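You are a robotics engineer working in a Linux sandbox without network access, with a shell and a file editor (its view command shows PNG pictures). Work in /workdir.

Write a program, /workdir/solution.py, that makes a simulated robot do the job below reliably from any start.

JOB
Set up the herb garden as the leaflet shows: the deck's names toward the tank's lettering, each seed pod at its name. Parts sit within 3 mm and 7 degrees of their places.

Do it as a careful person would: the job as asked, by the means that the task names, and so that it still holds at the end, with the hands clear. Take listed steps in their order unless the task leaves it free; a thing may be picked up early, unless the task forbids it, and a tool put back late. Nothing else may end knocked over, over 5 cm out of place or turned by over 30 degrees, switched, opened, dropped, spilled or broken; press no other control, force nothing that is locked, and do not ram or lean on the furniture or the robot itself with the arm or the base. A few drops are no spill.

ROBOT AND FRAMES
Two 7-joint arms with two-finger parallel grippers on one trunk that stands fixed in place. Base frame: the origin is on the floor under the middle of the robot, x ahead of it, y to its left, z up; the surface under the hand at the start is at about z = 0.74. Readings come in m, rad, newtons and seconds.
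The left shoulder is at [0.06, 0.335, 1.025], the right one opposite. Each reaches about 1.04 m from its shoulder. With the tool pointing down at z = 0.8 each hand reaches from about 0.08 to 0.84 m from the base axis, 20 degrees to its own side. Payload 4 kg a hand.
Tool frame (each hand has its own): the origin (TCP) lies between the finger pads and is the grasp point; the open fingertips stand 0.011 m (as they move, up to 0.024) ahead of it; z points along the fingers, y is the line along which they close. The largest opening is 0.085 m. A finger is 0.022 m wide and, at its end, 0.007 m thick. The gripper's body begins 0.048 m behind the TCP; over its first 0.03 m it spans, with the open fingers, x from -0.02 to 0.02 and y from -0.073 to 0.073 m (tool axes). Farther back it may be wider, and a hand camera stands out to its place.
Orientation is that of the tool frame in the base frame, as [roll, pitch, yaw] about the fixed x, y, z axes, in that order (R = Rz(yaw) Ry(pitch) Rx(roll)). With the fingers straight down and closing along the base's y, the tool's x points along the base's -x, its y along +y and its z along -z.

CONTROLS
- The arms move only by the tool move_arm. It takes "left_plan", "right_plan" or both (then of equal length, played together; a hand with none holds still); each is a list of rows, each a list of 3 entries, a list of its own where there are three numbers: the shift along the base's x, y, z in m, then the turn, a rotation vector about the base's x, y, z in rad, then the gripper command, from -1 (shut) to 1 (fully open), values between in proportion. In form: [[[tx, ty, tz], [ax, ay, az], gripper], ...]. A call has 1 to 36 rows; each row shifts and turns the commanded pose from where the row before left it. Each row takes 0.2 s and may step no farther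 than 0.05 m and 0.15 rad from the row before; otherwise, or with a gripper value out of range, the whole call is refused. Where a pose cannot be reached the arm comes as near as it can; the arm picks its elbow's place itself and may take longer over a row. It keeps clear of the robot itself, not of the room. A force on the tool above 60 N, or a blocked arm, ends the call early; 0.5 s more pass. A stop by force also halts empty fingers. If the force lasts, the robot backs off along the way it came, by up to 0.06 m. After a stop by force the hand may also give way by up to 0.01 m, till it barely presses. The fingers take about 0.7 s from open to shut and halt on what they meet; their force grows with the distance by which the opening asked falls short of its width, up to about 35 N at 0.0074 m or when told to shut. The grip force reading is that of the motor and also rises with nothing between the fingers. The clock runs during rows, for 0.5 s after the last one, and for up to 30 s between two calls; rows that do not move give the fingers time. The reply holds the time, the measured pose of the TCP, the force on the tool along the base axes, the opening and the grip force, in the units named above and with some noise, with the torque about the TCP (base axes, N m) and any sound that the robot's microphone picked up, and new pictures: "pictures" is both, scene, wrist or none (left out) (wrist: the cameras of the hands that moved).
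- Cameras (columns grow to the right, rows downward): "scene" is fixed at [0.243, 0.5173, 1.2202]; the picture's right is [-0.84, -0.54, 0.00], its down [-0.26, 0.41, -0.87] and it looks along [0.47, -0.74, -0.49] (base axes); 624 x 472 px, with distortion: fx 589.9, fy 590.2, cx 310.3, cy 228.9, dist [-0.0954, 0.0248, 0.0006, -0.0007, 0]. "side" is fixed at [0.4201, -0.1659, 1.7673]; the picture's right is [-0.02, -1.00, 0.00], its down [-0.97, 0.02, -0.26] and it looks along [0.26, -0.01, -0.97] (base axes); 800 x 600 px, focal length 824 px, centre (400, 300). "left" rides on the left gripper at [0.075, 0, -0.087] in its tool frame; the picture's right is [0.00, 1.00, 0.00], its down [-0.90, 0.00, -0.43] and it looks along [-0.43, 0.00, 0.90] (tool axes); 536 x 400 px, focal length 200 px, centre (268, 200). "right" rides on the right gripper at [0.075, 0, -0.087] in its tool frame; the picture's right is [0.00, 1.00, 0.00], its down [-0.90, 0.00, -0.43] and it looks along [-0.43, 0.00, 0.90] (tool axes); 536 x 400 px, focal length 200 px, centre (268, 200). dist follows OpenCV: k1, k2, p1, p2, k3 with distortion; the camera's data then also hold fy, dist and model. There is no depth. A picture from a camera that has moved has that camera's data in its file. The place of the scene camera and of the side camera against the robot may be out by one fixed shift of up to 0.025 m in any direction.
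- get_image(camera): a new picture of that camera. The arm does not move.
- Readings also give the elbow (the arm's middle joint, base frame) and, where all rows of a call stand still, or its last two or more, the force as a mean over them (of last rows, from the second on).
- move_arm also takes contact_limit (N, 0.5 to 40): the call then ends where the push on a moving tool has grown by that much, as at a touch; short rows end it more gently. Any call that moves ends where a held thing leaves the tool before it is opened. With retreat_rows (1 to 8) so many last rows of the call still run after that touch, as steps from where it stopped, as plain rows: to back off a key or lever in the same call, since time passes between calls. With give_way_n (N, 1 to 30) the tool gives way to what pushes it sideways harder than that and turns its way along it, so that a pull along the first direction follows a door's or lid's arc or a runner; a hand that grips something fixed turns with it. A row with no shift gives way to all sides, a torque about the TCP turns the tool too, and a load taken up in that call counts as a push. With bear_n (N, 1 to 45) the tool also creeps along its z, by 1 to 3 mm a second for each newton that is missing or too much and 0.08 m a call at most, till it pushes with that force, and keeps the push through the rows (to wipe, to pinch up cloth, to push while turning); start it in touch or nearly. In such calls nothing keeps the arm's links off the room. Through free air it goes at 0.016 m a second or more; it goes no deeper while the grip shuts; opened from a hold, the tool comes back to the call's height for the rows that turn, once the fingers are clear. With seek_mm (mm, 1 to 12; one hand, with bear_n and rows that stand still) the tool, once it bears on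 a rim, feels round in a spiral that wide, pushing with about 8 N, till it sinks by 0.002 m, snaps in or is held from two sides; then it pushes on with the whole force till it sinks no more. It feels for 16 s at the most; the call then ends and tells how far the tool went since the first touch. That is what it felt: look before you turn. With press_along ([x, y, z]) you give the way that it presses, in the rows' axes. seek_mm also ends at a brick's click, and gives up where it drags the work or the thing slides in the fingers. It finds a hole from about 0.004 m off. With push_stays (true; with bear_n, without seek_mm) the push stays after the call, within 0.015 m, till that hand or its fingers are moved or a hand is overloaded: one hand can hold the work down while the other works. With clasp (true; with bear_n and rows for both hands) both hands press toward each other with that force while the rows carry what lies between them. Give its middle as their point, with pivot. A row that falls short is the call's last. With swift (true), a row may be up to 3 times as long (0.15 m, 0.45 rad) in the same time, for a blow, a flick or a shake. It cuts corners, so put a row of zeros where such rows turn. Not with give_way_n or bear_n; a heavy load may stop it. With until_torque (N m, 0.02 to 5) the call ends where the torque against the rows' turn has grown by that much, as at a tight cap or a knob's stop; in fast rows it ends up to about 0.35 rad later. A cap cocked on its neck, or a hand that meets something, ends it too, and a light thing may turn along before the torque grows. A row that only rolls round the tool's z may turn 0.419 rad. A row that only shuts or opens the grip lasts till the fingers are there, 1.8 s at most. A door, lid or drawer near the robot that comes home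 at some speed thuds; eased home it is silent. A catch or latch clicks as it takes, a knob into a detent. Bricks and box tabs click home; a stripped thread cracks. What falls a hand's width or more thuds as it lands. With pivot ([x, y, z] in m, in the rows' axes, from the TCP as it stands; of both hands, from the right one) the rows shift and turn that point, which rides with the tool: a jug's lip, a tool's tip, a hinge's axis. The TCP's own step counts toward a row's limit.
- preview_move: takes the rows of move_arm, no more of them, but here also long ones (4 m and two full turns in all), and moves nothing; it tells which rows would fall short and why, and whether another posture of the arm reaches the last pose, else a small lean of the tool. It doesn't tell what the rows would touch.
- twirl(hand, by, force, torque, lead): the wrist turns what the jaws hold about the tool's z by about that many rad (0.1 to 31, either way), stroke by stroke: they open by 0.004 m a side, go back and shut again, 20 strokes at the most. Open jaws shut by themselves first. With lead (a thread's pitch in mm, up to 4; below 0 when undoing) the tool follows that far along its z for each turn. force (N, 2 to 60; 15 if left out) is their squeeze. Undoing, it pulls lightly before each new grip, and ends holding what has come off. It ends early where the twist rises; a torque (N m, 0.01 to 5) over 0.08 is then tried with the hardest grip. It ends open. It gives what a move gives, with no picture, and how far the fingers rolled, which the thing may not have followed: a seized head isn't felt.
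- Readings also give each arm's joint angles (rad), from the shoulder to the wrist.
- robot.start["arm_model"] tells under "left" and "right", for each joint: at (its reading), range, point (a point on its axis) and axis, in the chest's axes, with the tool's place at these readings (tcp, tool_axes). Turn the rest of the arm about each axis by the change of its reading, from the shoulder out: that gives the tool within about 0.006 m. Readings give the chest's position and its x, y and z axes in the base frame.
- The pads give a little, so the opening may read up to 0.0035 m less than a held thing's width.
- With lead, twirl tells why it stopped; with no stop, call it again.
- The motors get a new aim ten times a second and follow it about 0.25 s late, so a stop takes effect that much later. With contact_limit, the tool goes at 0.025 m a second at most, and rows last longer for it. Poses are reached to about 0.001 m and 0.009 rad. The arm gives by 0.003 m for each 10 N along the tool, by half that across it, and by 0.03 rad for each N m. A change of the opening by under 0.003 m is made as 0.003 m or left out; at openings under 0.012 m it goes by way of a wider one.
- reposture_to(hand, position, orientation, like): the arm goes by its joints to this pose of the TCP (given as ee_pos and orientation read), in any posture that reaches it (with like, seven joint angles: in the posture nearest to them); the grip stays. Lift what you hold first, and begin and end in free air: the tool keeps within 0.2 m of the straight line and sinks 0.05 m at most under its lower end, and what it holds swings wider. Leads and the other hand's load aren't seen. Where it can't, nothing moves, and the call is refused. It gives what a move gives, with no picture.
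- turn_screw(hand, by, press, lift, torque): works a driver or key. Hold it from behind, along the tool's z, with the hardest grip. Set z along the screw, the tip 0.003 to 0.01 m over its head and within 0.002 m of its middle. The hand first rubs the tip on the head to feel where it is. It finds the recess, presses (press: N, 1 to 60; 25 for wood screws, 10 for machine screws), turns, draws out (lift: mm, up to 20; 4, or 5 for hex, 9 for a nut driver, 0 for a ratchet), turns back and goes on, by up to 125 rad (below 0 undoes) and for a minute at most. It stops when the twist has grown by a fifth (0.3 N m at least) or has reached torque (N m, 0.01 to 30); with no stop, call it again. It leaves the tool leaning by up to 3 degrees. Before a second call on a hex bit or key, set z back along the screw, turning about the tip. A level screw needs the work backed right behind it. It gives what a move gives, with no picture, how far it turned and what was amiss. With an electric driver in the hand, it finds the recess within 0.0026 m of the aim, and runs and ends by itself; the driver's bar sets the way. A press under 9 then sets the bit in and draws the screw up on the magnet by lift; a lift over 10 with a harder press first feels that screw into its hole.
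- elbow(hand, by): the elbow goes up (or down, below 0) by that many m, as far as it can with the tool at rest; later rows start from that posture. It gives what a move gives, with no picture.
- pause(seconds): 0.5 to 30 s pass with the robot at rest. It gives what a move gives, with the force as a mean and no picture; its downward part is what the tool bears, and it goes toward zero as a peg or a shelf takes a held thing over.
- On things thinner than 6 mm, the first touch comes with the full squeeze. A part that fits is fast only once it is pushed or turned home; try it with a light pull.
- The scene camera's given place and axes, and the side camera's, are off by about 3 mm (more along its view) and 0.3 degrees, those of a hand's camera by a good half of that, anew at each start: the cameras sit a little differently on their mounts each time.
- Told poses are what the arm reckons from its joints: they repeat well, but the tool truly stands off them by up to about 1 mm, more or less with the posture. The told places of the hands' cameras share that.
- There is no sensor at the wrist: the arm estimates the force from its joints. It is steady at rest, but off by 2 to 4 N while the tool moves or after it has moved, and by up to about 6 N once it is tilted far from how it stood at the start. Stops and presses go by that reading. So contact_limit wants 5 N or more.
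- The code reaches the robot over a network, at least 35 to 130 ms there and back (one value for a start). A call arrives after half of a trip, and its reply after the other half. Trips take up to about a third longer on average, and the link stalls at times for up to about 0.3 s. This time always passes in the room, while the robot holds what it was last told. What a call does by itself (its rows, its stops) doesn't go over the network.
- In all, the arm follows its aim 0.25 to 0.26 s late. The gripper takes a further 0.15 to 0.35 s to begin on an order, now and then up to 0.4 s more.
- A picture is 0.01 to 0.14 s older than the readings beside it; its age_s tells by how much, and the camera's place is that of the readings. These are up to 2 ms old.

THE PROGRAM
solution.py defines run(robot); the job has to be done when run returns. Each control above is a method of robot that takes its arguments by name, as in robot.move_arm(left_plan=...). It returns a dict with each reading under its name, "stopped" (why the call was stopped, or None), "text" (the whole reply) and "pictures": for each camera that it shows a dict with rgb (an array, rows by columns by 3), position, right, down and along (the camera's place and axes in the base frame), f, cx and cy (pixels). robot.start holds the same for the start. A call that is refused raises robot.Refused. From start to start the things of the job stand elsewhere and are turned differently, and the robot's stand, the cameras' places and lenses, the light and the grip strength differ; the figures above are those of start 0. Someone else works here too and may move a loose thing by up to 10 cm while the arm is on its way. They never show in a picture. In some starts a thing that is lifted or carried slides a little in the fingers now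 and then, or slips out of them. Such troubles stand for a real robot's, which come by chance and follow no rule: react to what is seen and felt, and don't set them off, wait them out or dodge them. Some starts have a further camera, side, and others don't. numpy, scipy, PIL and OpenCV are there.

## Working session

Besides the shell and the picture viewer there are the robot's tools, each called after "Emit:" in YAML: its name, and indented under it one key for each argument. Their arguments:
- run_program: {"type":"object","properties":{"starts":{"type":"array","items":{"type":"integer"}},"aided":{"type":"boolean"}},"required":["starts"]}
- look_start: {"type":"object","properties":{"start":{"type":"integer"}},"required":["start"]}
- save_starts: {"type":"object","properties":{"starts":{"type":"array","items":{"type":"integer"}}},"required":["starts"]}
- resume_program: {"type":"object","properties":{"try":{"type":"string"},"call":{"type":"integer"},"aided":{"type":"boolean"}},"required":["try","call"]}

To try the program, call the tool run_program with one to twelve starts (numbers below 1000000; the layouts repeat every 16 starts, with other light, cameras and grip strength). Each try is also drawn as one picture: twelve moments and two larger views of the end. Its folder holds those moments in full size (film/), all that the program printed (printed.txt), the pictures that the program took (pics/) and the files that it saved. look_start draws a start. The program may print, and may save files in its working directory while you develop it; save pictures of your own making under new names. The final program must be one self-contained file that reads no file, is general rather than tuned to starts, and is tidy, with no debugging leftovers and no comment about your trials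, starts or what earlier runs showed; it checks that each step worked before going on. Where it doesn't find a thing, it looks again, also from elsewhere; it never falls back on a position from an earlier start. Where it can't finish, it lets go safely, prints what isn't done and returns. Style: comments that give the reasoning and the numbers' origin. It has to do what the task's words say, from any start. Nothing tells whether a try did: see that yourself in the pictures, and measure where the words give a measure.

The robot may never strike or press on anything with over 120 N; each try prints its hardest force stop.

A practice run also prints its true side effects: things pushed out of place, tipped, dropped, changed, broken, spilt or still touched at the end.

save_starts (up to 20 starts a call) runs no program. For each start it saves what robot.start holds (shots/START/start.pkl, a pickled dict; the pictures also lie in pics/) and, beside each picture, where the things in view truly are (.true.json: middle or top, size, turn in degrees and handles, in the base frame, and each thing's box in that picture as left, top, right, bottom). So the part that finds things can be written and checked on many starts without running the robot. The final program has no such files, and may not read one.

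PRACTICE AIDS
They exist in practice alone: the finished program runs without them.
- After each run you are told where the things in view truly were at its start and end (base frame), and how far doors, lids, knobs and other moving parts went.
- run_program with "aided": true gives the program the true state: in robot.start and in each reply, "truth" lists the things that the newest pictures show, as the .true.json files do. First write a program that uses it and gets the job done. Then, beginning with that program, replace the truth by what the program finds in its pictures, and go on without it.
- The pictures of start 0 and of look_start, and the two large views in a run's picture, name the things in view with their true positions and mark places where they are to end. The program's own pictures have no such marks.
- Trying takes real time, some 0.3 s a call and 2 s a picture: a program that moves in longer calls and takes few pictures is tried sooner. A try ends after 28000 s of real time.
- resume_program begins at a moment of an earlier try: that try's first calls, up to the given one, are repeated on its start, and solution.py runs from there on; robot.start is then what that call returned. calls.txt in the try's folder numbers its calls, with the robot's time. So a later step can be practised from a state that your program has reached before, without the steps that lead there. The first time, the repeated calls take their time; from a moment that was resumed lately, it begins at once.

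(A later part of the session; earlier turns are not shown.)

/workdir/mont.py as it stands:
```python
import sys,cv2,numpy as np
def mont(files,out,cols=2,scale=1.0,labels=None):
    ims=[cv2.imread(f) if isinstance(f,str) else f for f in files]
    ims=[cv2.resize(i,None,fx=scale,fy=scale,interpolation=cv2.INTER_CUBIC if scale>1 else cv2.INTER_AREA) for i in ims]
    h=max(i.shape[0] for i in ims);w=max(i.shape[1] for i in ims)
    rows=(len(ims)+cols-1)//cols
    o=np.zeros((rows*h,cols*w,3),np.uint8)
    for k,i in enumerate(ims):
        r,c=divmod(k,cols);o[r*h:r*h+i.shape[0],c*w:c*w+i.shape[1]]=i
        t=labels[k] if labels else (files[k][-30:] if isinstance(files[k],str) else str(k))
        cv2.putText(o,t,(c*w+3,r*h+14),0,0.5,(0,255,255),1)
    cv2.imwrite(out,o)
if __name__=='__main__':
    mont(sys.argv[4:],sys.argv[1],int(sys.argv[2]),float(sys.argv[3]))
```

View /workdir/v/a.png

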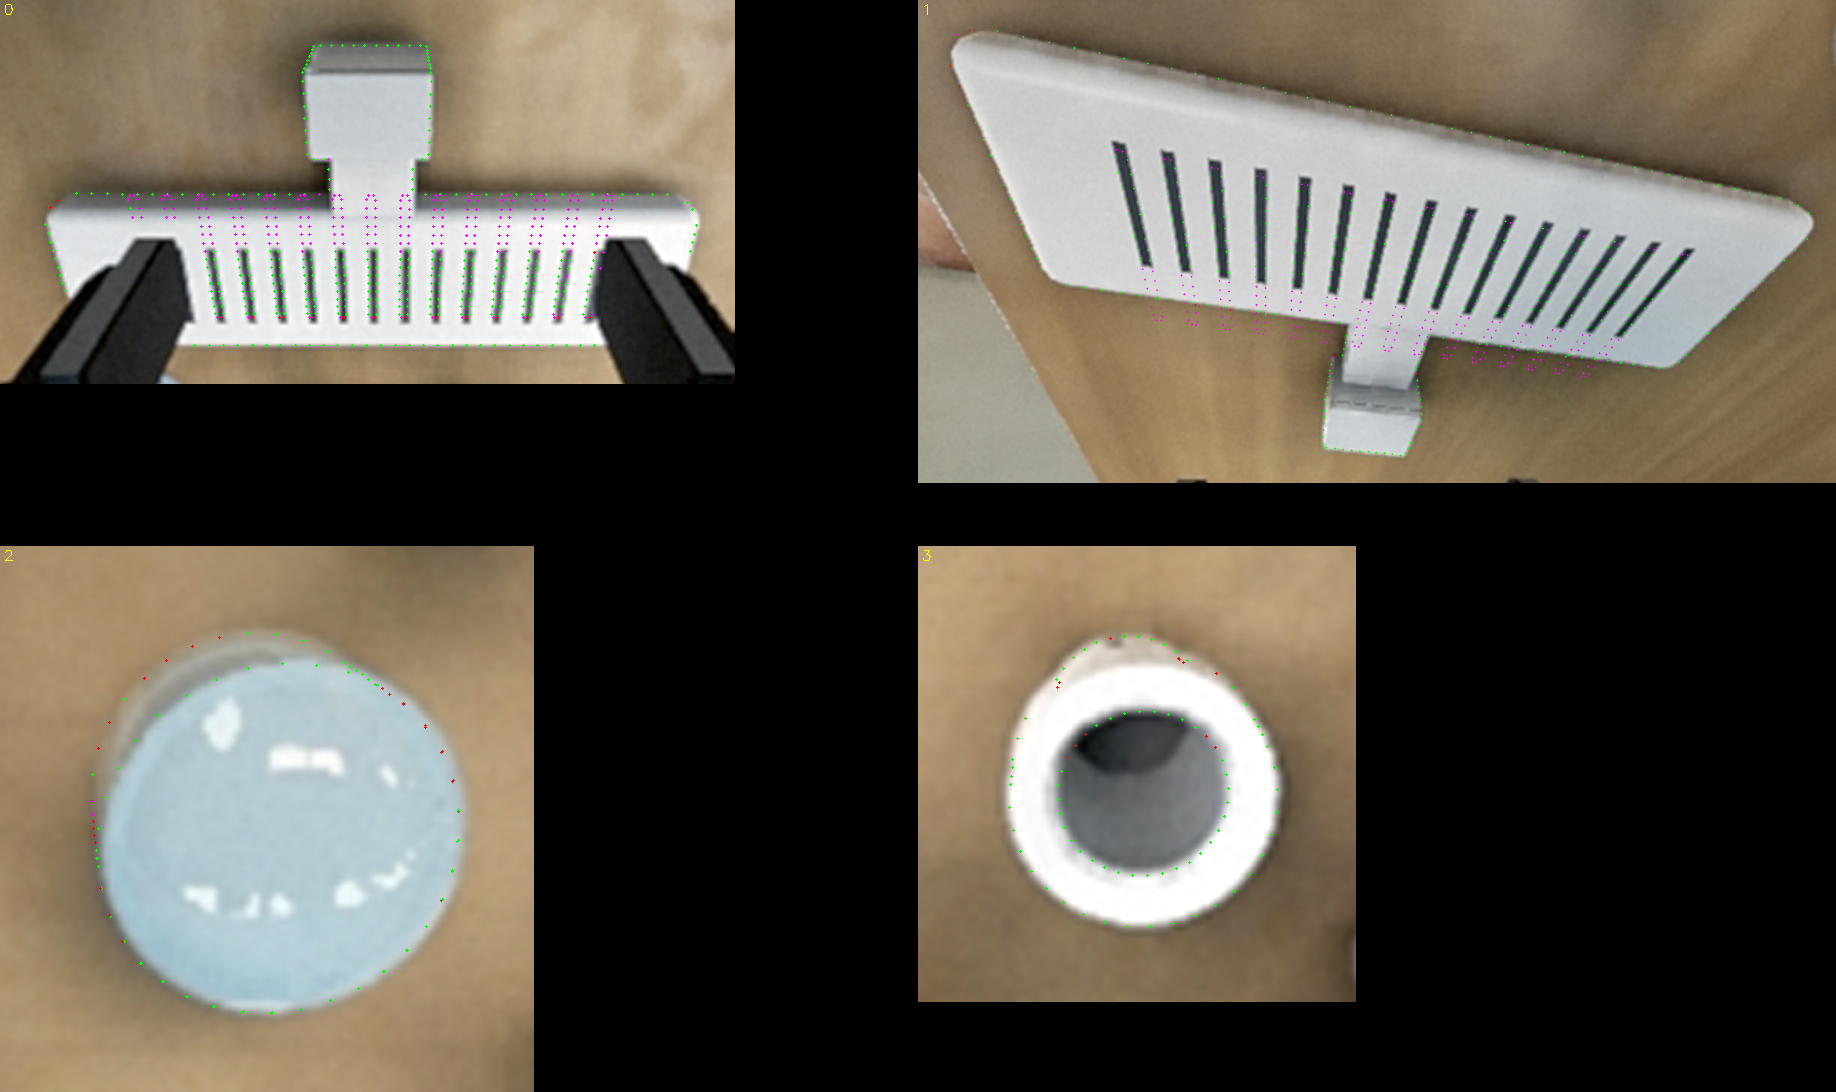

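```bash
cd /workdir; ls; ls src dev runs; cat src/10_geometry.py
```

```text
dev
mont.py
pics
runs
shots
solution.py
src
start0
tr.py
v
dev:
ba.py
base.py
base2.py
base3.py
col.py
e1.py
e2.py
e3.py
e4.py
lib.py
util.py

runs:
002_start0
003_start0
003_start1
004_start0
006_start0

src:
10_geometry.py
20_parts.py
30_vision.py
from dataclasses import dataclass, field

import cv2
import numpy as np
from scipy.spatial.transform import Rotation

MM = 0.001
DEG = np.pi / 180
X, Y, Z = np.eye(3)
TABLE_Z = 0.74      # given with the job


# ---------------------------------------------------------------- poses (4 x 4 matrices)

def shift(*xyz):
    pose = np.eye(4)
    pose[:3, 3] = np.hstack(xyz)
    return pose


def turn(rotvec):
    pose = np.eye(4)
    pose[:3, :3] = Rotation.from_rotvec(rotvec).as_matrix()
    return pose


def inverse(pose):
    return np.linalg.inv(pose)


def apply(pose, points):
    return np.asarray(points) @ pose[:3, :3].T + pose[:3, 3]


def unit(vectors):
    return vectors / (np.linalg.norm(vectors, axis=-1, keepdims=True) + 1e-12)


def dot(a, b):
    return (a * b).sum(-1)


def rotation_between(a, b):
    """The rotation vector, in the base's axes, that takes pose a to pose b."""
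    return Rotation.from_matrix(b[:3, :3] @ a[:3, :3].T).as_rotvec()


def heading(vector):
    return np.arctan2(vector[1], vector[0])


def wrap(angle):
    return (angle + np.pi) % (2 * np.pi) - np.pi


def ramp(value, low, high):
    """0 at low, 1 at high (either may be the larger), straight between."""
    return np.clip((value - low) / (high - low), 0, 1)


def tool_pose(position, azimuth, lean):
    """The fingers point down, leaning toward the camera's side; that side lies at this azimuth."""
    return shift(position) @ turn(azimuth * Z) @ turn(-lean * Y) @ turn(np.pi * X)


# ---------------------------------------------------------------- shapes

@dataclass
class Edges:
    """Sample points on edges: place, tangent, normals of the two faces there, and the paint."""
    point: np.ndarray
    tangent: np.ndarray
    face: np.ndarray
    other: np.ndarray
    paint: str


def line_edges(start, end, face, other, paint, step=3 * MM):
    start, end = np.array(start, float), np.array(end, float)
    count = int(np.clip(np.linalg.norm(end - start) / step, 2, 40))
    points = start + ((np.arange(count) + 0.5) / count)[:, None] * (end - start)
    return Edges(points, *(np.tile(v, (count, 1)) for v in (unit(end - start), face, other)), paint)


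def circle_edges(centre, radius, face, outward, paint, count=36):
    angle = (np.arange(count) + 0.5) * 2 * np.pi / count
    radial = np.stack([np.cos(angle), np.sin(angle), 0 * angle], 1)
    return Edges(np.array(centre) + radius * radial, np.cross(Z, radial), np.tile(face, (count, 1)),
                 outward * radial, paint)


def join(edges):
    return Edges(*(np.vstack([getattr(e, name) for e in edges])
                   for name in ("point", "tangent", "face", "other")), edges[0].paint)


def patch(centre, size, paint, outward=1):
    """The border of a flat upward rectangle (mm). The paint is inside; with outward -1, outside."""
    centre, half = np.array(centre) * MM, np.array([*size, 0]) * MM / 2
    return join([line_edges(centre + sign * half * a - half * b, centre + sign * half * a + half * b,
                            Z, outward * sign * a, paint)
                 for a, b in ((X, Y), (Y, X)) for sign in (-1, 1)])


def disc(centre, diameter, paint, outward=1):
    """The border of a flat upward disc (mm)."""
    return circle_edges(np.array(centre) * MM, diameter * MM / 2, Z, outward, paint)


def facing_away(edges, eye):
    """Of a convex solid's edges, those on its outline from this eye, with their outward directions."""
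    sight = edges.point - eye
    keep = dot(edges.face, sight) * dot(edges.other, sight) < 0
    outward = unit(np.cross(edges.tangent[keep], sight[keep]))
    return edges.point[keep], outward * np.sign(dot(outward, (edges.face + edges.other)[keep]))[:, None]


class Box:
    """A block (mm), its edges rounded by fillet. With corner, its upright edges are too round to use."""

    def __init__(self, length, width, zs, paint=None, at=(0, 0), fillet=0, corner=0):
        self.centre = np.array([*at, np.mean(zs)]) * MM
        self.half = np.array([length, width, zs[1] - zs[0]]) * MM / 2
        self.paint, self.fillet = paint, fillet * MM
        core = self.half - self.fillet
        ends = core - corner * MM
        self.edges = join([line_edges(self.centre + core * (s * a + t * b) - ends * c,
                                      self.centre + core * (s * a + t * b) + ends * c, s * a, t * b, paint)
                           for a, b, c in ((Y, Z, X), (Z, X, Y), (X, Y, Z))[:2 if corner else 3]
                           for s in (-1, 1) for t in (-1, 1)])

    def outline(self, eye):
        points, outward = facing_away(self.edges, eye)
        return points + self.fillet * outward, outward

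    def span(self, eye, sight):
        sight = np.where(np.abs(sight) < 1e-9, 1e-9, sight)
        one, two = (self.centre - self.half - eye) / sight, (self.centre + self.half - eye) / sight
        return np.minimum(one, two).max(1), np.maximum(one, two).min(1)

    def entry(self, eye, sight):
        """For rays eye + t * sight: the t at which each enters the solid, inf where it misses."""
        near, far = self.span(eye, sight)
        return np.where((near < far) & (far > 0), near, np.inf)

    def overshoot(self, points):
        return np.abs(points - self.centre) - self.half

    def distance(self, points):
        """Signed distance from points to the surface."""
        over = self.overshoot(points)
        return np.linalg.norm(np.maximum(over, 0), axis=-1) + np.minimum(over.max(-1), 0)


class Lathe(Box):
    """A convex solid turned about z from (diameter, z) pairs in mm; as an obstacle, a cylinder."""

    def __init__(self, profile, paint=None):
        widest = max(diameter for diameter, _ in profile)
        super().__init__(widest, widest, (profile[0][1], profile[-1][1]), paint)
        self.rings = np.array(profile) * [MM / 2, MM]
        self.slopes = unit(np.diff(self.rings, axis=0)[:, ::-1] * [1, -1])     # normals as (radial, z)
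        normals = [(0, -1), *self.slopes, (0, 1)]
        rims = [circle_edges(z * Z, radius, Z, 1, paint) for radius, z in self.rings]
        for rim, below, above in zip(rims, normals, normals[1:]):
            rim.face, rim.other = (n[0] * rim.other + n[1] * Z for n in (below, above))
        self.edges = join(rims)

    def outline(self, eye):
        points, outward = facing_away(self.edges, eye)
        for low, high, (out, up) in zip(self.rings, self.rings[1:], self.slopes):
            cosine = (out * low[0] - up * (eye[2] - low[1])) / (out * np.hypot(*eye[:2]) + 1e-9)
            for side in (-1, 1) if abs(cosine) < 1 else ():
                angle = heading(eye) + side * np.arccos(cosine)
                radial = np.array([np.cos(angle), np.sin(angle), 0])
                limb = line_edges(low[0] * radial + low[1] * Z, high[0] * radial + high[1] * Z,
                                  out * radial + up * Z, Z, self.paint)
                points, outward = np.vstack([points, limb.point]), np.vstack([outward, limb.face])
        return points, outward

    def span(self, eye, sight):
        near, far = super().span(eye, sight)
        a, b = dot(sight[:, :2], sight[:, :2]) + 1e-12, sight[:, :2] @ eye[:2]
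        square = b * b - a * (eye[:2] @ eye[:2] - self.half[0] ** 2)
        root = np.sqrt(np.maximum(square, 0))
        return np.maximum(near, (-b - root) / a), np.where(square > 0, np.minimum(far, (-b + root) / a), -np.inf)

    def overshoot(self, points):
        return np.stack([np.linalg.norm(points[..., :2], axis=-1) - self.half[0],
                         np.abs(points[..., 2] - self.centre[2]) - self.half[2]], -1)


@dataclass
class Shape:
    solids: list                                    # these hide things and are obstacles
    marks: list = field(default_factory=list)       # borders of paint on upward faces
    hulls: list = field(default_factory=list)       # outlines of hollow bodies
```

```bash
cd /workdir; cat src/20_parts.py src/30_vision.py
```

```text
# ---------------------------------------------------------------- the kit
# Sizes in mm, measured in close pictures of the parts. Each part's origin is the middle of its
# foot as it stands in the finished garden; x runs to the right as one reads the tank's lettering,
# y to the back, z up.

HERBS = {"basil": "green", "dill": "yellow", "chive": "purple", "thyme": "orange"}
HOLES_X, HOLES_Y = (-98, -40, 40, 98), 6
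BARS_Y = -23
SOCKET_Y = 69


SHAPES = {}


@dataclass(eq=False)
class Part:
    kind: str
    pose: np.ndarray
    placed: bool = False

    @property
    def shape(self):
        return SHAPES[self.kind]


# ---------------------------------------------------------------- the gripper
# A two-finger linkage gripper. The outer figures are those given with the job; the links were
# matched to the hand cameras' pictures.

OPEN = 0.085


def tip_reach(gap):
    """How far the fingertips stand ahead of the TCP: they swing on a 57.5 mm link."""
    return np.sqrt(0.0575 ** 2 - (gap / 2 - 0.0057) ** 2) - 0.033


def gripper_blocks(gap):
    """The gripper as convex blocks in the tool frame, each a list of its corners."""
    y, tip = gap / 2 / MM, tip_reach(gap) / MM
    # Each block is an outline in (y, z), mm, drawn out to a half width along x.
    halves = [(11, [(y, tip), (y + 7, tip), (y + 12, tip - 38), (y, tip - 38)]),
              (19.5, [(y + 2, tip - 41), (y + 8, tip - 38), (y + 14, tip - 44), (20, -81), (7, -75)]),
              (13.5, [(y + 7, tip - 39), (y + 29, tip - 46), (y + 32, tip - 52), (y + 7, tip - 52)]),
              (13.5, [(y + 32, tip - 50), (y + 20, tip - 50), (25, -85), (57 + 0.27 * y, -68 - 0.5 * y)]),
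              (30, [(0, -61), (17, -61), (38, -90), (0, -90)]),
              (38, [(0, -80), (22, -80), (38, -142), (0, -142)])]
    return [np.array([(sx * width, side * py, pz) for sx in (-1, 1) for py, pz in outline]) * MM
            for width, outline in halves for side in (-1, 1)]


# ---------------------------------------------------------------- pictures

# A hand camera in its tool's frame, as the pictures' data give it; its axes are right, down, along.
CAMERA = shift(0.075, 0, -0.0875) @ turn(-25.48 * DEG * Y) @ turn(np.pi / 2 * Z)
CAMERA_AT = CAMERA[:3, 3]


class View:
    """One picture of a hand camera, with soft maps that tell how well each pixel fits each paint."""

    def __init__(self, picture, gap, mount=np.eye(4)):
        self.rgb = np.asarray(picture["rgb"], np.float32)
        axes = np.array([picture[k] for k in ("right", "down", "along")])
        told = shift(picture["position"]) @ turn(Rotation.from_matrix(axes.T).as_rotvec())
        self.tool, self.gap = told @ inverse(CAMERA), gap
        camera = self.tool @ mount @ CAMERA
        self.eye, self.axes = camera[:3, 3], camera[:3, :3].T
        self.focal = picture["f"]
        self.centre = np.array([picture["cx"], picture["cy"]]) - 0.5    # pixel i spans i to i + 1
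        self.free = self.past_gripper()
        self.measure_colours()

    def project(self, points):
        local = (np.asarray(points) - self.eye) @ self.axes.T
        return self.centre + self.focal * local[..., :2] / np.maximum(local[..., 2:], 0.005)

    def sight(self, pixels):
        flat = (np.asarray(pixels, float) - self.centre) / self.focal
        return flat @ self.axes[:2] + self.axes[2]

    def on_level(self, pixels, height):
        sight = self.sight(pixels)
        return self.eye + sight * (height - self.eye[2]) / np.minimum(sight[..., 2:], -1e-3)

    def past_gripper(self):
        hidden = np.zeros(self.rgb.shape[:2], np.uint8)
        for block in gripper_blocks(self.gap):
            corners = np.round(self.project(apply(self.tool, block))).astype(np.int32)
            cv2.fillConvexPoly(hidden, cv2.convexHull(corners), 1)
        return 1 - cv2.dilate(hidden, np.ones((3, 3), np.uint8)).astype(np.float32)

    def measure_colours(self):
        rgb = cv2.GaussianBlur(self.rgb, (0, 0), 0.7)
        red, green, blue = cv2.split(rgb)
        total = red + green + blue + 30     # the 30 calms the hue of dark, grainy pixels
        self.warm, self.green = (red - blue) / total, (2 * green - red - blue) / total
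        self.light = rgb.mean(2) / np.percentile(rgb.mean(2)[self.free > 0], 70)
        self.maps = {}

    def paint(self, name):
        if name not in self.maps:
            self.maps[name] = PAINTS[name](self.warm, self.green, self.light).astype(np.float32)
        return self.maps[name]

    @staticmethod
    def sample(image, pixels):
        flat = np.asarray(pixels, np.float32).reshape(len(pixels), -1, 2)
        values = cv2.remap(image, flat, None, cv2.INTER_LINEAR, borderMode=cv2.BORDER_CONSTANT)
        return values.reshape(np.shape(pixels)[:-1] + image.shape[2:])


def band(value, a, b, c, d):
    return np.minimum(ramp(value, a, b), ramp(value, d, c))


PAINTS = {
    "white": lambda w, g, l: band(w, -0.16, -0.08, 0.03, 0.12) * band(g, -0.2, -0.1, 0.1, 0.2) * ramp(l, 0.3, 0.7),
    "glass": lambda w, g, l: band(w, -0.25, -0.18, -0.02, 0.10) * band(g, -0.15, -0.05, 0.12, 0.22) * ramp(l, 0.3, 0.6),
    "slate": lambda w, g, l: ramp(w, 0.08, -0.03) * band(g, -0.2, -0.1, 0.1, 0.2) * band(l, 0.08, 0.2, 0.75, 1.0),
    "black": lambda w, g, l: ramp(l, 0.55, 0.15) * band(g, -0.3, -0.15, 0.15, 0.3),
    "dark": lambda w, g, l: ramp(l, 1.0, 0.3),
    "shade": lambda w, g, l: ramp(l, 1.2, 0.5),
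    "vivid": lambda w, g, l: ramp(np.hypot(w + 0.05, g), 0.12, 0.35),
    "blue": lambda w, g, l: ramp(w, -0.15, -0.3) * ramp(g, -0.35, -0.2) * ramp(l, 0.2, 0.4),
    "green": lambda w, g, l: ramp(g, 0.12, 0.35) * ramp(w, 0.2, 0.1),
    "yellow": lambda w, g, l: ramp(g, 0.09, 0.2) * ramp(w, 0.12, 0.25),
    "purple": lambda w, g, l: ramp(g, -0.1, -0.3) * ramp(w, 0.15, 0.0),
    "orange": lambda w, g, l: ramp(w, 0.28, 0.42) * ramp(g, 0.12, 0.02),
}


# ---------------------------------------------------------------- fitting a shape to its edges

def first_hit(parts, eye, sight):
    """For rays eye + t * sight: the t at which each meets one of the parts."""
    nearest = np.full(len(sight), np.inf)
    for part in parts:
        back = inverse(part.pose)
        local_eye, local_sight = apply(back, eye), sight @ back[:3, :3].T
        for solid in part.shape.solids:
            nearest = np.minimum(nearest, solid.entry(local_eye, local_sight))
    return nearest


def visible_edges(shape, pose, view, others=()):
    """The shape's edges that should show in this view, as (paint, points, outward directions)."""
    eye = apply(inverse(pose), view.eye)
    groups = []
    for solid in shape.solids + shape.hulls:
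        if solid.paint:
            points, outward = solid.outline(eye)
            # An edge shows if the ray just outside it passes the same paint and all that is nearer.
            sight, keep = points + 1.0 * MM * outward - eye, np.ones(len(points), bool)
            for other in shape.solids + [hull for hull in shape.hulls if hull.paint == solid.paint]:
                if other is not solid:
                    keep &= other.entry(eye, sight) > (1e9 if other.paint == solid.paint else 1)
            groups.append((solid.paint, points[keep], outward[keep], keep.sum()))
    for mark in shape.marks:
        sight = mark.point - eye
        keep = dot(mark.face, unit(sight)) < -0.2
        for solid in shape.solids:
            keep &= solid.entry(eye, sight) > 0.975
        outward = unit(np.cross(mark.tangent, sight))
        outward *= np.sign(dot(outward, mark.other))[:, None]
        groups.append((mark.paint, mark.point[keep], outward[keep], keep.sum()))
    result = []
    for index, (paint, points, outward, count) in enumerate(groups):
        if count:
            points, outward = apply(pose, points), outward @ pose[:3, :3].T
            keep = view.sample(view.free, view.project(points)) > 0.99
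            keep &= first_hit(others, view.eye, points + 0.7 * MM * outward - view.eye) > 0.985
            if keep.any():
                result.append((paint, points[keep], outward[keep], index))
    return result


def find_edges(view, paint, points, outward, reach):
    """Searches across each expected edge, up to reach pixels, for a step out of the paint.

    The paint picks the edge; the plain colour gradient, which has no bias, places it.
    Returns the offsets along the picture's normals, those normals and a strength from 0 to 1.
    """
    pixels = view.project(points)
    normal = unit(outward @ view.axes[:2].T)
    steps = np.arange(-reach - 2, reach + 2.1, 0.5)
    line = pixels[:, None] + steps[:, None] * normal[:, None]
    beside = (normal[:, ::-1] * [1, -1])[:, None]
    colour = sum(view.sample(view.rgb, line + k * beside) for k in (-0.8, 0, 0.8)) / 3
    inside = view.sample(view.paint(paint), line)
    slope = np.linalg.norm(colour[:, 2:] - colour[:, :-2], axis=2)
    slope = (slope[:, :-2] + 2 * slope[:, 1:-1] + slope[:, 2:]) / 4      # now at steps[2:-2]
    before, here, after = slope[:, 1:-3], slope[:, 2:-2], slope[:, 3:-1]    # at steps[4:-4]
    drop = (inside[:, :-8] + inside[:, 1:-7] - inside[:, 7:-1] - inside[:, 8:]) / 2
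    strength = ramp(drop, 0.05, 0.45) * ramp(here, 4, 20) * ((here >= before) & (here > after))
    strength *= view.sample(view.free, line[:, 4:-4]) > 0.99
    best = np.argmax(strength * np.sqrt(here) * np.exp(-0.5 * (steps[4:-4] / reach) ** 2), axis=1)
    rows = np.arange(len(points))
    a, b, c = before[rows, best], here[rows, best], after[rows, best]
    offset = steps[4:-4][best] + 0.25 * np.clip((a - c) / np.minimum(a - 2 * b + c, -1e-6), -1, 1)
    return offset, normal, strength[rows, best]


@dataclass
class Fit:
    pose: np.ndarray
    match: float        # the share of the expected edge points that were found in place
    count: int          # how many edge points were expected


def fit(shape, pose, views, slack, axes=np.eye(3), others=(), reaches=(6, 4, 3, 2, 2)):
    """Moves a pose till the shape's edges lie on those in the pictures.

    slack tells how far the pose may be off: three shifts and three turns, along the given axes.
    """
    frame = np.kron(np.eye(2), axes)
    stiffness = frame @ np.diag(1 / np.square(slack)) @ frame.T
    middle = shape.solids[0].centre
    moved = np.zeros(6)
    for reach in reaches:
        pivot, rows, offsets, weights = apply(pose, middle), [], [], []
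        for view in views:
            for paint, points, outward, _ in visible_edges(shape, pose, view, others):
                offset, normal, strength = find_edges(view, paint, points, outward, reach)
                sight = points - view.eye
                depth = sight @ view.axes[2]
                across = normal @ view.axes[:2]
                pull = (across - (dot(across, sight) / depth)[:, None] * view.axes[2]) * (view.focal / depth)[:, None]
                rows.append(np.hstack([pull, np.cross(points - pivot, pull)]))
                offsets.append(offset)
                weights.append(strength)
        if not rows:
            return Fit(pose, 0.0, 0)
        rows, offsets, weights = np.vstack(rows), np.hstack(offsets), np.hstack(weights)
        step = np.zeros(6)
        for scale in (reach, reach / 2, reach / 3, reach / 4):
            left = offsets - rows @ step
            robust = weights / (1 + (left / scale) ** 2) ** 2
            step = np.linalg.solve(rows.T @ (rows * robust[:, None]) + stiffness,
                                   rows.T @ (robust * offsets) - stiffness @ moved)
        moved += step
        pose = shift(pivot + step[:3]) @ turn(step[3:]) @ shift(-pivot) @ pose
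    match = np.mean(ramp(weights, 0.05, 0.4) * ramp(np.abs(offsets - rows @ step), 1.6, 0.8))
    return Fit(pose, float(match), len(offsets))
```

```bash
cd /workdir; cat dev/lib.py dev/ba.py dev/base3.py dev/e4.py
```

```text
import sys,glob,json,os,pickle
sys.path.insert(0,'/workdir/dev'); sys.path.insert(0,'/workdir')
for _f in sorted(glob.glob('/workdir/src/[0-9]*.py')): exec(compile(open(_f).read(),_f,'exec'),globals())
from util import load
from mont import mont
np.set_printoptions(precision=4, suppress=True, linewidth=170)
_CAM=np.array([[0,1,0],[-0.903,0,-0.4296],[-0.4296,0,0.903]])
def tool_of(c):
    A=unit(np.array([c[k] for k in('right','down','along')]))
    R=Rotation.from_matrix(A.T@np.linalg.inv(_CAM.T)).as_matrix()
    T=np.eye(4);T[:3,:3]=R;T[:3,3]=c['position']-R@np.array([0.0748,0,-0.0877]); return T
def lview(path,gap=0.0852,mount=np.eye(4)):
    c=load(path); v=View(c,gap,mount); v.path=path; return v
def flat(x,y,yaw,z=0.74): return shift(x,y,z)@turn(yaw*DEG*Z)
def desc(T):
    e=Rotation.from_matrix(T[:3,:3]).as_euler('xyz')/DEG
    return f"[{T[0,3]*1000:.1f} {T[1,3]*1000:.1f} {T[2,3]*1000:.1f}] rpy[{e[0]:.1f} {e[1]:.1f} {e[2]:.1f}]"
def draw(view,items,scale=4,pad=14,others=(),full=False,gamma=0.8):
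    im=cv2.resize((255*(view.rgb[:,:,::-1]/255)**gamma).astype(np.uint8),None,fx=scale,fy=scale,interpolation=cv2.INTER_CUBIC)
    allp=[]
    for shape,pose in items:
        for g in visible_edges(shape,pose,view,others):
            paint,P,O=g[:3]
            off,n,s=find_edges(view,paint,P,O,2); q=view.project(P); allp.append(q)
            for a,o,k in zip(q,off,s):
                cv2.circle(im,tuple(np.round((a+0.5)*scale-0.5).astype(int)),1,(0,255,0) if k>0.2 and abs(o)<1 else (0,0,255) if k>0.2 else (255,0,255),-1)
    if allp and not full:
        q=np.vstack(allp); lo=np.maximum(q.min(0)-pad,0).astype(int)*scale; hi=(q.max(0)+pad).astype(int)*scale
        im=im[lo[1]:hi[1],lo[0]:hi[0]]
    return im
def pload(f):
    d=pickle.load(open(f,'rb')); d['rgb']=cv2.imdecode(d['rgb'],1); return d
def pview(f,mount=np.eye(4)):
    d=pload(f); v=View(d,d['gap'],mount); v.d=d; v.path=os.path.basename(f); return v
from lib import *
from scipy.optimize import least_squares
from scipy.spatial import cKDTree
D0=dict(tl=270,tw=110,th=60,sx=32,sy=24,sv=69,sh=60,six=23,siy=15,siz=58,fx=45,fy=35,ft=3,fz=9,
 dl=270,dw=110,dz=9,h1=40,h2=98,hv=6,hd=31,bv=-24,bl=46,bw=8,
 px=40,py=30,pz=34,nd=12,nz=46, kd=36,kz=38,kf=28,kb=29,kb1=29,kb0=25.5,ki=24,kiz=37, cd=23,cz=48,cf=30,cb=21,cb0=19, md=44,mz=32,mt_=41,mr=41,mrz=32,
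 hl=200,hw=53,hz=14,hy=-52,aw=25,az=12,cx=32,cy=24,ch=27,sl=30,sw=2.5,sp=10,sy0=-52,ox=22,oy=14,ol=160)
def shapes(d):
    globals().update(d); S={}
    S['tank']=Shape([Box(tl,tw,(0,2)),Box(tl,3,(0,th),None,(0,-tw/2+1.5)),Box(tl,3,(0,th),None,(0,tw/2-1.5)),Box(3,tw,(0,th),None,(-tl/2+1.5,0)),Box(3,tw,(0,th),None,(tl/2-1.5,0)),Box(sx,sy,(0,sh),"white",(0,sv))]
      +[Box(fx+ft,ft,(3,fz),'dark',(0,s*fy/2)) for s in(-1,1)]+[Box(ft,fy+ft,(3,fz),'dark',(s*fx/2,0)) for s in(-1,1)],
      [patch((0,sv,siz),(six,siy),"shade")],[Box(tl,tw,(0,th),'white',corner=7)])
    S['pump']=Shape([Box(px,py,(0,pz),"black",fillet=3),Lathe([(nd,pz),(nd,nz)],"blue")])
    HX=(-h2,-h1,h1,h2)
    S['deck']=Shape([Box(dl,dw,(dz-3,dz),"slate"),Box(262,102,(0,6)),Box(12,40,(9,29))],[join([patch((x,bv,dz),(bl,bw),"vivid") for x in HX]),join([disc((x,hv,dz),hd,"slate",-1) for x in HX])])
    S['basket']=Shape([Lathe([(kd,kf),(kd,kz)],"white"),Lathe([(kb0,0),(kb1,4),(kb,kf)],"white")],[disc((0,0,kiz),ki,"shade")])
    for herb,c in HERBS.items(): S[herb]=Shape([Lathe([(cd,cf),(cd,cz)],c),Lathe([(cb0,0),(cb,3),(cb,cf)],"black")])
    S['dome']=Shape([],[disc((0,0,mrz),mr,'glass')],[Lathe([(md,0),(mt_,mz),(24,35.5),(2,37)],"glass")])
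    S['post']=Shape([Box(ox,oy,(0,ol),"white")])
    S['hood']=Shape([Box(hl,hw,(0,hz),"white",(0,hy),fillet=3),Box(aw,26,(0,az),"white",(0,-20)),Box(cx,cy,(0,ch),"white")],[join([patch((x*sp,sy0,hz),(sw,sl),"dark") for x in range(-7,8)])])
    return S
def from_truth(T):
    out=[]
    for t in T:
        n=t['name'].split(); k=n[0] if n[1]=='pod' else n[1]; c=t['centre']; P=flat(c[0],c[1],t['yaw'],t['foot_top_z'][0])
        if k=='tank': P=P@shift(0,-0.013,0)
        if k=='post': P=flat(c[0],c[1],t['yaw']+90,c[2])@turn(-90*DEG*Y)@turn(90*DEG*Z)@shift(0,0,-0.08)
        out.append(Part(k,P))
    return out
def allpts(shape,pose,v):
    eye=apply(inverse(pose),v.eye); G=[s.outline(eye)[0] for s in shape.solids+shape.hulls if s.paint]+[m.point for m in shape.marks]
    return [v.project(apply(pose,g)) if len(g) else np.zeros((1,2)) for g in G]
def setmount(v,m):
    c=v.tool@m@inverse(v.tool); d=v.d
    v.eye=apply(c,d['position']); v.axes=unit(np.array([d[k] for k in("right","down","along")]))@c[:3,:3].T
def mt(x): return shift(CAMERA_AT+x[:3]*MM)@turn(x[3:]*DEG)@shift(-CAMERA_AT)
def adjust(views,parts,use,free,d,m,freemount,its=(5,3,2,2),others=None,dz=False):
    for reach in its:
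        S=shapes(d); SHAPES.update(S); obs=[]
        for v in views:
            setmount(v,mt(m))
            for i,p in enumerate(use):
                if np.linalg.norm(apply(p.pose,[0,0,.02])-v.eye)>0.26: continue
                g=[]
                for paint,P,O,idx in visible_edges(S[p.kind],p.pose,v,[o for o in parts if o is not p]):
                    off,n,s=find_edges(v,paint,P,O,reach); k=s>0.3
                    if k.any(): g.append((idx,(v.project(P)+off[:,None]*n)[k],n[k],s[k]))
                if g: obs.append((v,i,g))
        def unpack(x):
            dd=dict(d); dd.update({k:d[k]+x[j] for j,k in enumerate(free)}); j=len(free)
            mm=m+(x[j:j+6] if freemount else 0); j+=6
            poses=[shift(x[j+3*i]*MM,x[j+3*i+1]*MM,0)@shift(p.pose[:3,3])@turn(x[j+3*i+2]*DEG*Z)@shift(-p.pose[:3,3])@p.pose for i,p in enumerate(use)]
            return dd,mm,poses
        def res(x,split=False):
            dd,mm,poses=unpack(x); S=shapes(dd); r=[]
            for v in views: setmount(v,mt(mm))
            for v,i,g in obs:
                A=allpts(S[use[i].kind],poses[i],v)
                for idx,q,n,s in g:
                    a=A[idx]; j=np.argmin(((q[:,None]-a[None])**2).sum(2),1); r.append(dot(a[j]-q,n)*np.sqrt(s))
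            return np.hstack(r+[x*0.3])
        x=np.zeros(len(free)+6+3*len(use))
        for _ in range(3):
            r=res(x); J=np.stack([(res(x+0.02*e)-r)/0.02 for e in np.eye(len(x))],1); J[np.abs(J)>15]=0
            for _ in range(1):
                w=1/(1+(r/(reach/3))**2); x=x-np.linalg.solve(J.T@(J*w[:,None]),J.T@(w*r))
        d,m,poses=unpack(x)
        for p,T in zip(use,poses): p.pose=T
    r=res(x); SHAPES.update(shapes(d))
    print('n',len(r),'med',np.median(np.abs(r)).round(3),'mount',m.round(2),{k:round(float(d[k]),2) for k in free})
    for p in use: print('  ',p.kind,desc(p.pose))
    return d,m
if __name__=='__main__':
    F=sorted(glob.glob('/workdir/runs/006_start0/v*_r_*.pkl')); V=[pview(f) for f in F]
    parts=from_truth(V[0].d['truth']); K=lambda *k:[p for p in parts if p.kind in k]
    parts.append(Part('hood',flat(0.5376,-0.566,180)))
    sel=lambda *t:[v for v in V if v.d['tag'] in t]
    d,m=adjust(sel('deck'),parts,K('deck'),[],dict(D0),np.zeros(6),True)
    d,m=adjust(sel('deck'),parts,K('deck'),'dl dw hv hd bv bl bw'.split(),d,m,True,(2,2))
    d,m=adjust(sel('tank'),parts,K('tank'),'tl tw th sx sy sv sh six siy siz fx fy ft fz'.split(),d,m,False)
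    d,m=adjust(sel('hood'),parts,K('hood'),[],d,m,False,(10,8))
    d,m=adjust(sel('hood'),parts,K('hood'),'hl hw hz hy aw az cx cy ch sl sw sp sy0'.split(),d,m,False,(8,6,4,3,2,2))
    d,m=adjust(sel('pods','domes'),parts,K(*HERBS),'cd cz cf cb cb0'.split(),d,m,False)
    d,m=adjust(sel('pods','domes'),parts,K('dome')[:3],'md mz mt_ mr mrz'.split(),d,m,False)
    d,m=adjust(sel('pump'),parts,K('pump'),'px py pz nd nz'.split(),d,m,False)
    d,m=adjust(sel('basket','tank'),parts,K('basket'),'kd kz kf kb kb1 kb0 ki kiz'.split(),d,m,False)
    pickle.dump((d,m,parts),open('/tmp/ba.pkl','wb'))
    for v in V: setmount(v,mt(m))
    ims=[]
    for v,k in [(sel('tank')[1],'tank'),(sel('hood')[1],'hood'),(sel('hood')[5],'hood'),(sel('pods')[2],'thyme'),(sel('domes')[0],'dome'),(sel('pump')[2],'pump'),(sel('basket')[0],'basket')]:
        p=K(k)[0]; im=draw(v,[(SHAPES[k],p.pose)],3 if k in('tank','hood') else 6,others=[o for o in parts if o is not p]); ims.append(im)
    mont([ims[1],cv2.resize(ims[2],None,fx=.7,fy=.7),ims[4],ims[6]],'/workdir/v/a.png',2,1)
import pickle
np.set_printoptions(precision=4, suppress=True, linewidth=160)
def H(p,az,lean=0): return tool_pose(p,az*DEG,lean*DEG)
class Bot:
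    def __init__(s,robot):
        s.r=robot; s.last=robot.start; s.v=False; s.n=0
        s.g={h:1. for h in('left','right')}; s.cmd={h:s.pose(h) for h in s.g}
        for h in s.g: s.save(h,robot.start['pictures'][h],'start',robot.start.get('truth'))
    def pose(s,h):
        return shift(s.last[h+'_ee_pos'])@turn(Rotation.from_euler('xyz',s.last[h+'_orientation']).as_rotvec())
    def save(s,h,pic,tag,truth):
        d=dict(pic); d['rgb']=cv2.imencode('.png',pic['rgb'])[1]; d.update(tool=s.pose(h),gap=s.last[h+'_finger_gap'],hand=h,truth=truth,tag=tag)
        pickle.dump(d,open(f'v{s.n:03d}_{h[0]}_{tag}.pkl','wb')); s.n+=1
    def look(s,h,tag):
        s.last=s.r.move_arm(**{h+'_plan':[[[0,0,0],[0,0,0],s.g[h]]]},pictures='wrist')
        s.save(h,s.last['pictures'][h],tag,s.last.get('truth'))
    def go(s,h,*way,gap=None,step=0.04,still=0,**k):
        rows=[]; T=s.cmd[h]
        if gap is not None: s.g[h]=float(np.clip(gap/0.0425-1,-1,1))
        for Q in way:
            w=rotation_between(T,Q); d=Q[:3,3]-T[:3,3]
            n=int(max(1,np.ceil(np.linalg.norm(d)/step),np.ceil(np.linalg.norm(w)/0.14)))
            rows+=[[(d/n).tolist(),(w/n).tolist(),s.g[h]]]*n; T=Q
        rows+=[[[0,0,0],[0,0,0],s.g[h]]]*still
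        s.cmd[h]=T
        while rows:
            c,rows=rows[:36],rows[36:]
            s.last=s.r.move_arm(**{h+'_plan':c},pictures='none',**k)
            if s.last['stopped']: print('STOP',s.last['stopped']); s.cmd[h]=s.pose(h); break
        Q=s.pose(h); e=(Q[:3,3]-T[:3,3])*1000
        snd=[l for l in s.last['text'].split('\n') if 'sound' in l or 'short' in l]
        if s.v or snd or np.linalg.norm(e)>2.5 or s.last['stopped']: print(' ',h[0],'t',s.last['time_s'],'at',Q[:3,3],'err',e.round(1),(rotation_between(T,Q)/DEG).round(1),'F',s.last[h+'_wrist_force'],'gap',s.last[h+'_finger_gap'],'j',s.last[h+'_joint angles'],snd)
        return s.last
    def settle(s,h,T,n=4,tol=0.0005):
        for i in range(n):
            e=T[:3,3]-s.pose(h)[:3,3]
            if np.linalg.norm(e[:2])<tol: break
            s.go(h,shift(e*0.7)@s.cmd[h])
    def grip(s,h,gap):
        s.g[h]=float(np.clip(gap/0.0425-1,-1,1))
        s.last=s.r.move_arm(**{h+'_plan':[[[0,0,0],[0,0,0],s.g[h]]]},pictures='none')
        print(' ',h[0],'grip',gap,'->',s.last[h+'_finger_gap'],s.last[h+'_gripper_force'],s.last[h+'_wrist_force'],s.last['stopped'],[l for l in s.last['text'].split('\n') if 'sound' in l])
        return s.last
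def run(robot):
    b=Bot(robot); h='right'
    b.go('left',H([0.45,0.40,1.05],180))
    def orbit(p,z,azs,tag,lean=0):
        for az in azs:
            T=H([*p,z],az,lean); ax=T[:3,:3]@np.array([-0.43,0,0.9]); c=apply(T,CAMERA_AT)
            hit=c+ax*(0.76-c[2])/ax[2]; T=shift(np.r_[p-hit[:2],0]*0.8)@T
            b.go(h,T); b.look(h,tag)
    orbit(np.array([0.5,-0.147]),0.83,[170,90,0,-90],'deck')
    orbit(np.array([0.5,-0.147]),0.87,[-45,45],'deck',20)
    orbit(np.array([0.69,-0.155]),0.85,[60,0,-60],'tank',20)
    orbit(np.array([0.69,-0.155]),0.85,[60,150],'tank',-5)
    orbit(np.array([0.75,-0.15]),0.84,[180],'tank',-20)
    orbit(np.array([0.75,-0.15]),0.84,[80,0],'tank',25)
    orbit(np.array([0.52,-0.39]),0.83,[0,90,180],'pods')
    orbit(np.array([0.64,-0.38]),0.82,[180,90,0],'domes')
    orbit(np.array([0.53,-0.55]),0.82,[0,-90,0,90,180],'hood')
    orbit(np.array([0.53,-0.56]),0.81,[100,0],'hood',-25)
    b.go(h,H([0.5,-0.2,0.9],0))
    orbit(np.array([0.52,0.07]),0.83,[0,90,180],'pump')
    orbit(np.array([0.68,0.09]),0.83,[120,40],'basket',25)
    b.go(h,H([0.5,-0.2,1.0],40)); h='left'
    orbit(np.array([0.68,0.09]),0.82,[180,270,360,450],'basket',0)
```

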